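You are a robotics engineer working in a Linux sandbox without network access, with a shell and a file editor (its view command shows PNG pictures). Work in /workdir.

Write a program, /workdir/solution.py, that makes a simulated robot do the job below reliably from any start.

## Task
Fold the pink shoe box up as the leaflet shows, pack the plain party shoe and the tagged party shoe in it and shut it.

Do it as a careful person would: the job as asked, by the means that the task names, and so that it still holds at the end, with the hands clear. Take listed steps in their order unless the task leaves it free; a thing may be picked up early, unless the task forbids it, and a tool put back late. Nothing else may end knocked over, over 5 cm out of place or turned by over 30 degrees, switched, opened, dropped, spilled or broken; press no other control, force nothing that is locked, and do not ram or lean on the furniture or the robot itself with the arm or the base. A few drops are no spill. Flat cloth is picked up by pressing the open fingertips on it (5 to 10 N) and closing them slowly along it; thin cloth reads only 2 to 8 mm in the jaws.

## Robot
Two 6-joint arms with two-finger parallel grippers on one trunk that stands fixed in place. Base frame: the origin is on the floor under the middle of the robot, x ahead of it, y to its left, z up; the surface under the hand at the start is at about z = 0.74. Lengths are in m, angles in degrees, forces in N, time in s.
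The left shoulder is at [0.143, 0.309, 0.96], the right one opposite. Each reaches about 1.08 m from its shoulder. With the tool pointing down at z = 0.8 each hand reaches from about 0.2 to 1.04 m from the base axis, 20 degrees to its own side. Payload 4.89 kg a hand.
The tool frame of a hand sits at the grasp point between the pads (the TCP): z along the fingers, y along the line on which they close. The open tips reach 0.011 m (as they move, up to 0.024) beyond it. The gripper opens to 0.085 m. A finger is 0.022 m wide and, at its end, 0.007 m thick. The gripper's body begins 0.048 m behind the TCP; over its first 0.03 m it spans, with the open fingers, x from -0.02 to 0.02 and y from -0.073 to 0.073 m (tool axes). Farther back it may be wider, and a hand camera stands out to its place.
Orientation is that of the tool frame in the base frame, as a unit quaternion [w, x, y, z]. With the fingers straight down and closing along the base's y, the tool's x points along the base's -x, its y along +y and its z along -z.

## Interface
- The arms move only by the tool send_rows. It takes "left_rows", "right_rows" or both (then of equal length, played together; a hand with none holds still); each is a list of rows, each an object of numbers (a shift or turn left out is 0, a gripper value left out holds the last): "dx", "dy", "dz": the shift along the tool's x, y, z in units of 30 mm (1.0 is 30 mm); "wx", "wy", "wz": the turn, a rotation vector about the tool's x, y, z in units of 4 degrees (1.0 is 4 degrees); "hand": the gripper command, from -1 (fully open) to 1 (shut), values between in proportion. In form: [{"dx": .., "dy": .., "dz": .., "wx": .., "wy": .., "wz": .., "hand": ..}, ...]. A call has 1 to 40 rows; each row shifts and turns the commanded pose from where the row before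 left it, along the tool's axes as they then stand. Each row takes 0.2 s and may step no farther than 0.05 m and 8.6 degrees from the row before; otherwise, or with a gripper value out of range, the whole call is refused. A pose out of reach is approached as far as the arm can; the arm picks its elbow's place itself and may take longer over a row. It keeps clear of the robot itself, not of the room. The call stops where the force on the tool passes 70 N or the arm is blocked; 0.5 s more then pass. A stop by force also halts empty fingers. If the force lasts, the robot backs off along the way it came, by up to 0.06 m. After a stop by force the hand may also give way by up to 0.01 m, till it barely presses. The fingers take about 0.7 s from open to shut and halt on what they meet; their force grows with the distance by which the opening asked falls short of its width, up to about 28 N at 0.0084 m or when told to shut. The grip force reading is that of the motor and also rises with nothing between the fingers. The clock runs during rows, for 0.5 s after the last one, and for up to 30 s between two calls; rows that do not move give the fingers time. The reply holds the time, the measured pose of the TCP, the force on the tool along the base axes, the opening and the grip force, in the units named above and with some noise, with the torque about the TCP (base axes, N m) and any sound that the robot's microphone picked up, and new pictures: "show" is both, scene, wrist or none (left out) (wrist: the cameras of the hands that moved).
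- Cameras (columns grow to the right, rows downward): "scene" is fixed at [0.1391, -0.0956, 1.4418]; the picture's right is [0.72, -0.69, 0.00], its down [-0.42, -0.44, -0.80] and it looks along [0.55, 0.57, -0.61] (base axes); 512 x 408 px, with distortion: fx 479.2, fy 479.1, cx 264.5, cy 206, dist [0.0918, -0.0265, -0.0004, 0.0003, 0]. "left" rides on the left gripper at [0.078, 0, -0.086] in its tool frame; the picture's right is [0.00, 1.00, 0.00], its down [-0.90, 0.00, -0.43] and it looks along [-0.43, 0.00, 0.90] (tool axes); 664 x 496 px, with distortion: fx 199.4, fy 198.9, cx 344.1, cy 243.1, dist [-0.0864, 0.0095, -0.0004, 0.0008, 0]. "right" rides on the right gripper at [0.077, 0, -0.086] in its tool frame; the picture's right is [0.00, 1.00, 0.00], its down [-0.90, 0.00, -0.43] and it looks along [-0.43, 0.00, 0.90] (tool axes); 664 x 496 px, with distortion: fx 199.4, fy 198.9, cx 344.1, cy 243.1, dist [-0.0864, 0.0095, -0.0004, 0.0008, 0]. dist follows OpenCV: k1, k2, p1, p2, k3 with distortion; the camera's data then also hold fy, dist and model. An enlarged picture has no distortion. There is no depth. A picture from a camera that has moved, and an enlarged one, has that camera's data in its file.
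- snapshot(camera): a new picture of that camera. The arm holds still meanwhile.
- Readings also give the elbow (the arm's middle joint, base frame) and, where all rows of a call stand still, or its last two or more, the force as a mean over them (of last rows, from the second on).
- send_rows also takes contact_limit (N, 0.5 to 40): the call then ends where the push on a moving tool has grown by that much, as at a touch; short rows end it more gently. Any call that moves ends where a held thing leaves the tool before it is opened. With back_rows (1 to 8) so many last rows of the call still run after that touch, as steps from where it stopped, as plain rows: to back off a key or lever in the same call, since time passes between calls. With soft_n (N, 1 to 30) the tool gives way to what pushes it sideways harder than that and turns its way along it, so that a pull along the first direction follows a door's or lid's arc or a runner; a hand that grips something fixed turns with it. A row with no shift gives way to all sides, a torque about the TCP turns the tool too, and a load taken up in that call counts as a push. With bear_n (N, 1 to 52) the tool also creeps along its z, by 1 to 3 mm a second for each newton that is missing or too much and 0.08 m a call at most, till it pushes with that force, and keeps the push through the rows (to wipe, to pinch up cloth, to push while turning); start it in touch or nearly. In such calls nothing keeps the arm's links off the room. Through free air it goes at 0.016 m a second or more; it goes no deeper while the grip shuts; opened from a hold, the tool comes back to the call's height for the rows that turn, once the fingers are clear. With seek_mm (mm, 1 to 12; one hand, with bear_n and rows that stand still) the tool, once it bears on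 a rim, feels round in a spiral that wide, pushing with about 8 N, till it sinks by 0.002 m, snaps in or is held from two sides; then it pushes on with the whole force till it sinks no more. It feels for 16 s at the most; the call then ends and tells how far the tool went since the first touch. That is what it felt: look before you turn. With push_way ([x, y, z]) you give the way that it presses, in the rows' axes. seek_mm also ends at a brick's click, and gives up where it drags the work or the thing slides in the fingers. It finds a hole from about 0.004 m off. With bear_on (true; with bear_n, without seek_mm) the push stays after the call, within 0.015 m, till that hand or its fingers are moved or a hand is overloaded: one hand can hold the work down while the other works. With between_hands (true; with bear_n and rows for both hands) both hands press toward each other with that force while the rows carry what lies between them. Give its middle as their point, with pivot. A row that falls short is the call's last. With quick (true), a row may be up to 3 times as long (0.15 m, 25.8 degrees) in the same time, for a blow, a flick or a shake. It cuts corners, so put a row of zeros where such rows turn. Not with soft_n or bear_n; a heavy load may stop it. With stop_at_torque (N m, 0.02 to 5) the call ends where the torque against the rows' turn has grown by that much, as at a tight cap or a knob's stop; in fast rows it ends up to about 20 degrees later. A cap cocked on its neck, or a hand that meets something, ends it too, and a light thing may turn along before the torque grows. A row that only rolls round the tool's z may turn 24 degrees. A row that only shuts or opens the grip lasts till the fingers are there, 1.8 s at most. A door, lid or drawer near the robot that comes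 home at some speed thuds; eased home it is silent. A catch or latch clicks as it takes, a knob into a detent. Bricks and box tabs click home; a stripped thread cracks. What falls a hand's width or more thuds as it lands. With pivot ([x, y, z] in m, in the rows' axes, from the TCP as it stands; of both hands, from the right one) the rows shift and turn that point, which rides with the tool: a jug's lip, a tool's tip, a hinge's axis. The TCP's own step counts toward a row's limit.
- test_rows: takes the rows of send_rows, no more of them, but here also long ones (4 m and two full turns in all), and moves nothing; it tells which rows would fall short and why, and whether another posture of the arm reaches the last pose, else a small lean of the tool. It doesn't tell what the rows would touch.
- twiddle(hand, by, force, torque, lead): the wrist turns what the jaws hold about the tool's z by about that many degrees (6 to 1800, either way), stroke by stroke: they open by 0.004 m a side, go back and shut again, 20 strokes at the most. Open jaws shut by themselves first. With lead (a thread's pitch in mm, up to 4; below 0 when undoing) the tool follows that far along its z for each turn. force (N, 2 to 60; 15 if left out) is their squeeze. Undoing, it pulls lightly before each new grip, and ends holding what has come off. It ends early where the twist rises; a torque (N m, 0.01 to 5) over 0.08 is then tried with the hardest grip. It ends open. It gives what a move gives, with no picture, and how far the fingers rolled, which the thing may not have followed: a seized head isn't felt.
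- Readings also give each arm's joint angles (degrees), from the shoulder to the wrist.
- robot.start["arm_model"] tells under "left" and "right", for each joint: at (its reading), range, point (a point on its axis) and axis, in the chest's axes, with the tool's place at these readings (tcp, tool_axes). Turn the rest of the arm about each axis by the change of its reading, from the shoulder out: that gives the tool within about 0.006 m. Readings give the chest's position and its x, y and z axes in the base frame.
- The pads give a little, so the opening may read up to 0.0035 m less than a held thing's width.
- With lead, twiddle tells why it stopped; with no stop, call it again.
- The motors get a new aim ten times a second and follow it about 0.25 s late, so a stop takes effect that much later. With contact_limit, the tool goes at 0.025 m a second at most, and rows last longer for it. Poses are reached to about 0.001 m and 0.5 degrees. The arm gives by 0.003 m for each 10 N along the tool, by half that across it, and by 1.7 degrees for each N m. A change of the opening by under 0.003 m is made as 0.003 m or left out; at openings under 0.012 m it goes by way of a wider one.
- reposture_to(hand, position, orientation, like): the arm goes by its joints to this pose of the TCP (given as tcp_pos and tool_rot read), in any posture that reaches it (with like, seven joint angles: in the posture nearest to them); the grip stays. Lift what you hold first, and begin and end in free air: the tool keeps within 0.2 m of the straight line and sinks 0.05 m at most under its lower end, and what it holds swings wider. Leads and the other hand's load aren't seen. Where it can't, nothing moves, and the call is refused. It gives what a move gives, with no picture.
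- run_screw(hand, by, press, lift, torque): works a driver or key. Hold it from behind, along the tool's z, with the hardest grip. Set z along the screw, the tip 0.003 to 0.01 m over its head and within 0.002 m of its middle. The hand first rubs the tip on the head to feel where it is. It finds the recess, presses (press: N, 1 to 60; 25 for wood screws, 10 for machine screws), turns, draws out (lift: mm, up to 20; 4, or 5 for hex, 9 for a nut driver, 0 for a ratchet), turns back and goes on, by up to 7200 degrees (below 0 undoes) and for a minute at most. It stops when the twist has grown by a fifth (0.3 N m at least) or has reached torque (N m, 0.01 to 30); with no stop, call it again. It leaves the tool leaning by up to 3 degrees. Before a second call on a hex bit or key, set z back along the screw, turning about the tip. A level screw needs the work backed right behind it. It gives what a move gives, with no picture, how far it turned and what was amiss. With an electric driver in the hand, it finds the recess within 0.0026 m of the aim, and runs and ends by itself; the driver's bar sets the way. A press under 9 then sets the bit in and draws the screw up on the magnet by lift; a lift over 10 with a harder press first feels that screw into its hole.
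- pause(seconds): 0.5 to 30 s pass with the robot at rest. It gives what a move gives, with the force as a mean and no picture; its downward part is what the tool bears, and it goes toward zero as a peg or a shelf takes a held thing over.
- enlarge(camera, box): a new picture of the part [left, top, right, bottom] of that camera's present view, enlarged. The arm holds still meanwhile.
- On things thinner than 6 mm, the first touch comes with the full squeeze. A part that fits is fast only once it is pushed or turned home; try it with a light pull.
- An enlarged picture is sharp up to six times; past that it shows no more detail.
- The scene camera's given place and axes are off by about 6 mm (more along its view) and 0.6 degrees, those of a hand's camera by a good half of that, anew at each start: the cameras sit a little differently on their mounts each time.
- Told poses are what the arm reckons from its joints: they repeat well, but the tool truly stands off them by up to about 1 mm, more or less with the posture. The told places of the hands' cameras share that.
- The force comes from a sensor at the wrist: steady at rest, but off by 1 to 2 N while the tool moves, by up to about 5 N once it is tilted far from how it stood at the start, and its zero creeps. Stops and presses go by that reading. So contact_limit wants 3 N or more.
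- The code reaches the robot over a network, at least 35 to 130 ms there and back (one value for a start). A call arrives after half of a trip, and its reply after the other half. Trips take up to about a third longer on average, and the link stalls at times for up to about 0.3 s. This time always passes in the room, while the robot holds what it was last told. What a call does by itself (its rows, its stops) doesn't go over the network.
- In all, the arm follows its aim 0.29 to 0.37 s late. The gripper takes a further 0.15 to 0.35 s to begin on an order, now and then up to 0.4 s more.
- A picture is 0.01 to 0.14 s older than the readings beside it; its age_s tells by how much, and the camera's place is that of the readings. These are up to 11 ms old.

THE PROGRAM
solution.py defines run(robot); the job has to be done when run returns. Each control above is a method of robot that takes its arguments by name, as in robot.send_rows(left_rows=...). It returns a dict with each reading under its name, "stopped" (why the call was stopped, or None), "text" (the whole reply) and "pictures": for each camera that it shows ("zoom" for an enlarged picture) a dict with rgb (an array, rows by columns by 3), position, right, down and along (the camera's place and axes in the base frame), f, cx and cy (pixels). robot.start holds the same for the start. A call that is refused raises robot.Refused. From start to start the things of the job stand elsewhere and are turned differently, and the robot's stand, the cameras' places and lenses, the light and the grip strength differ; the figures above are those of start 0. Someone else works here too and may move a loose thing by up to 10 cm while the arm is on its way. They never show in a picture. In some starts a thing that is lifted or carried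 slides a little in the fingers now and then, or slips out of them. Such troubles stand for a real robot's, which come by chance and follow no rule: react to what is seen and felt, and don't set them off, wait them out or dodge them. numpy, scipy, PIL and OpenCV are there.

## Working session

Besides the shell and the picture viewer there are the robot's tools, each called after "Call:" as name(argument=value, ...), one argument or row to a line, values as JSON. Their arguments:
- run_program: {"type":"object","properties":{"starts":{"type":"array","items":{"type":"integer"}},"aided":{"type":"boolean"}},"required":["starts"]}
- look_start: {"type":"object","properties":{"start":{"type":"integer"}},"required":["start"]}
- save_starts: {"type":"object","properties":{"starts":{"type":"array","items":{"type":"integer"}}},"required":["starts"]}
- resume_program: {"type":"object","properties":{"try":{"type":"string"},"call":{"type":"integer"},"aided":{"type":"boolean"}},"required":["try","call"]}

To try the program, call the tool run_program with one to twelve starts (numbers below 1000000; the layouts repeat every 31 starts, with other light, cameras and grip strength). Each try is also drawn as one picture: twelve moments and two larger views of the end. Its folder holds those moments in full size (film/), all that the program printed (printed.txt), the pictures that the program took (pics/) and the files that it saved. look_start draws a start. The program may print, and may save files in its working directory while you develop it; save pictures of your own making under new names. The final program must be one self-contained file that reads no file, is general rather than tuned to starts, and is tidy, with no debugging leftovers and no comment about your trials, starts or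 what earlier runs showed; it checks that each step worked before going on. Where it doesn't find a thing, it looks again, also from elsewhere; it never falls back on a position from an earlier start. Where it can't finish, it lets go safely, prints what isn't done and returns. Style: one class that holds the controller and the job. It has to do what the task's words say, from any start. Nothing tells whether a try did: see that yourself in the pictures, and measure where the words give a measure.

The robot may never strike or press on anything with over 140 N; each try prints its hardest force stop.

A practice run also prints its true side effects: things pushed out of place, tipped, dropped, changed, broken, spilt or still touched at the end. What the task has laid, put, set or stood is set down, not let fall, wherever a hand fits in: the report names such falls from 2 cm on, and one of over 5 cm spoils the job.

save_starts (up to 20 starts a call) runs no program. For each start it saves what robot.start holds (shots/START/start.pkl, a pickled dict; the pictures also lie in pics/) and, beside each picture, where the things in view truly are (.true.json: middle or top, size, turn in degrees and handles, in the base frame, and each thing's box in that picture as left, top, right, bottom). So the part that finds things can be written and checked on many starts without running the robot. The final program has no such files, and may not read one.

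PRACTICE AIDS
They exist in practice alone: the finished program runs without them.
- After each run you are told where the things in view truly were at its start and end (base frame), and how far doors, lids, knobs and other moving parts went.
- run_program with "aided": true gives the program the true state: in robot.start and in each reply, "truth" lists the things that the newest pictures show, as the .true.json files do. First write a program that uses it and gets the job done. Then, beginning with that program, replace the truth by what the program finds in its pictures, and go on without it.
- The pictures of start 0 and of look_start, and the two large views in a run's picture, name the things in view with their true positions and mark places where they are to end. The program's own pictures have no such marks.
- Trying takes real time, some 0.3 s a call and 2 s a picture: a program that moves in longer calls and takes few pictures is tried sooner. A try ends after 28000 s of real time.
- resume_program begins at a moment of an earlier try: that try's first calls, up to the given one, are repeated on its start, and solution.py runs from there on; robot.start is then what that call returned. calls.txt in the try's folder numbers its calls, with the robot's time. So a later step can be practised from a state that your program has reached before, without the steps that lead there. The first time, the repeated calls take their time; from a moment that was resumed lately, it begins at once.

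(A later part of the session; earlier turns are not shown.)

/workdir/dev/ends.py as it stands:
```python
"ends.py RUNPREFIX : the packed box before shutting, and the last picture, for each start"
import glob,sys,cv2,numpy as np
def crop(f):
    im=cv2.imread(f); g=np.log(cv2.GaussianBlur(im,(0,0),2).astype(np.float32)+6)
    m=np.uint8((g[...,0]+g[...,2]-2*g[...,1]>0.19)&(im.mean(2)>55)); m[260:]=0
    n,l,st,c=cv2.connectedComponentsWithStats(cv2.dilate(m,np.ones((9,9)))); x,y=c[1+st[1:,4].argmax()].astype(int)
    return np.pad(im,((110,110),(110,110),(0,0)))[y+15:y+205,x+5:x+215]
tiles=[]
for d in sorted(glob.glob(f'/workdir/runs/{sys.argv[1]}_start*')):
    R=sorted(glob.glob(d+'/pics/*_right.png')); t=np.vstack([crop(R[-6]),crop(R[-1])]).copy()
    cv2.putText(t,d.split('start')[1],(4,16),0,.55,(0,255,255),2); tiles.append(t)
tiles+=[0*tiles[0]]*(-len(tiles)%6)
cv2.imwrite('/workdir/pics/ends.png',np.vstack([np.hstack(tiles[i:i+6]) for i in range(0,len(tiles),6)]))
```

```bash
cd /workdir/dev && python3 ends.py 131; cmp /workdir/solution.py /workdir/dev/solution_v23.py && echo same; ls -la /workdir/pics/ends.png
```

```text
same
-rw-r--r-- 1 agent agent 1419809 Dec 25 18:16 /workdir/pics/ends.png
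```

View /workdir/pics/ends.png

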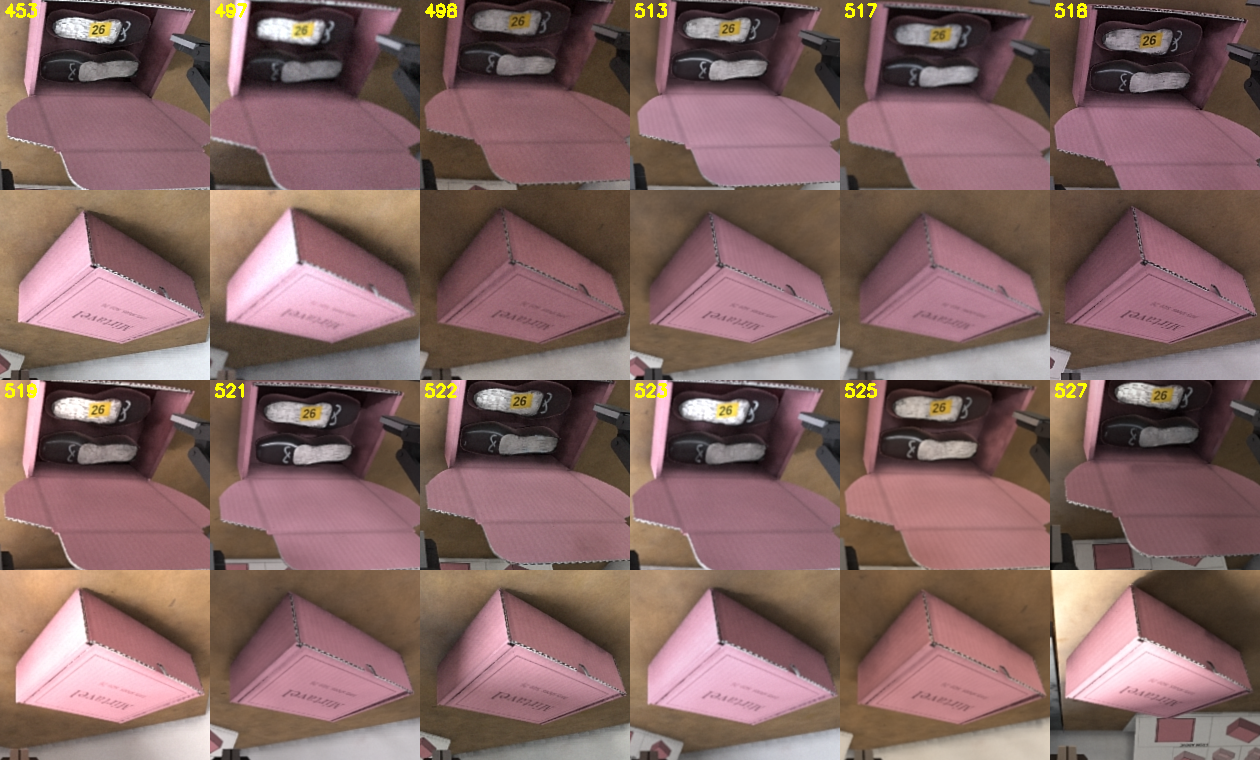

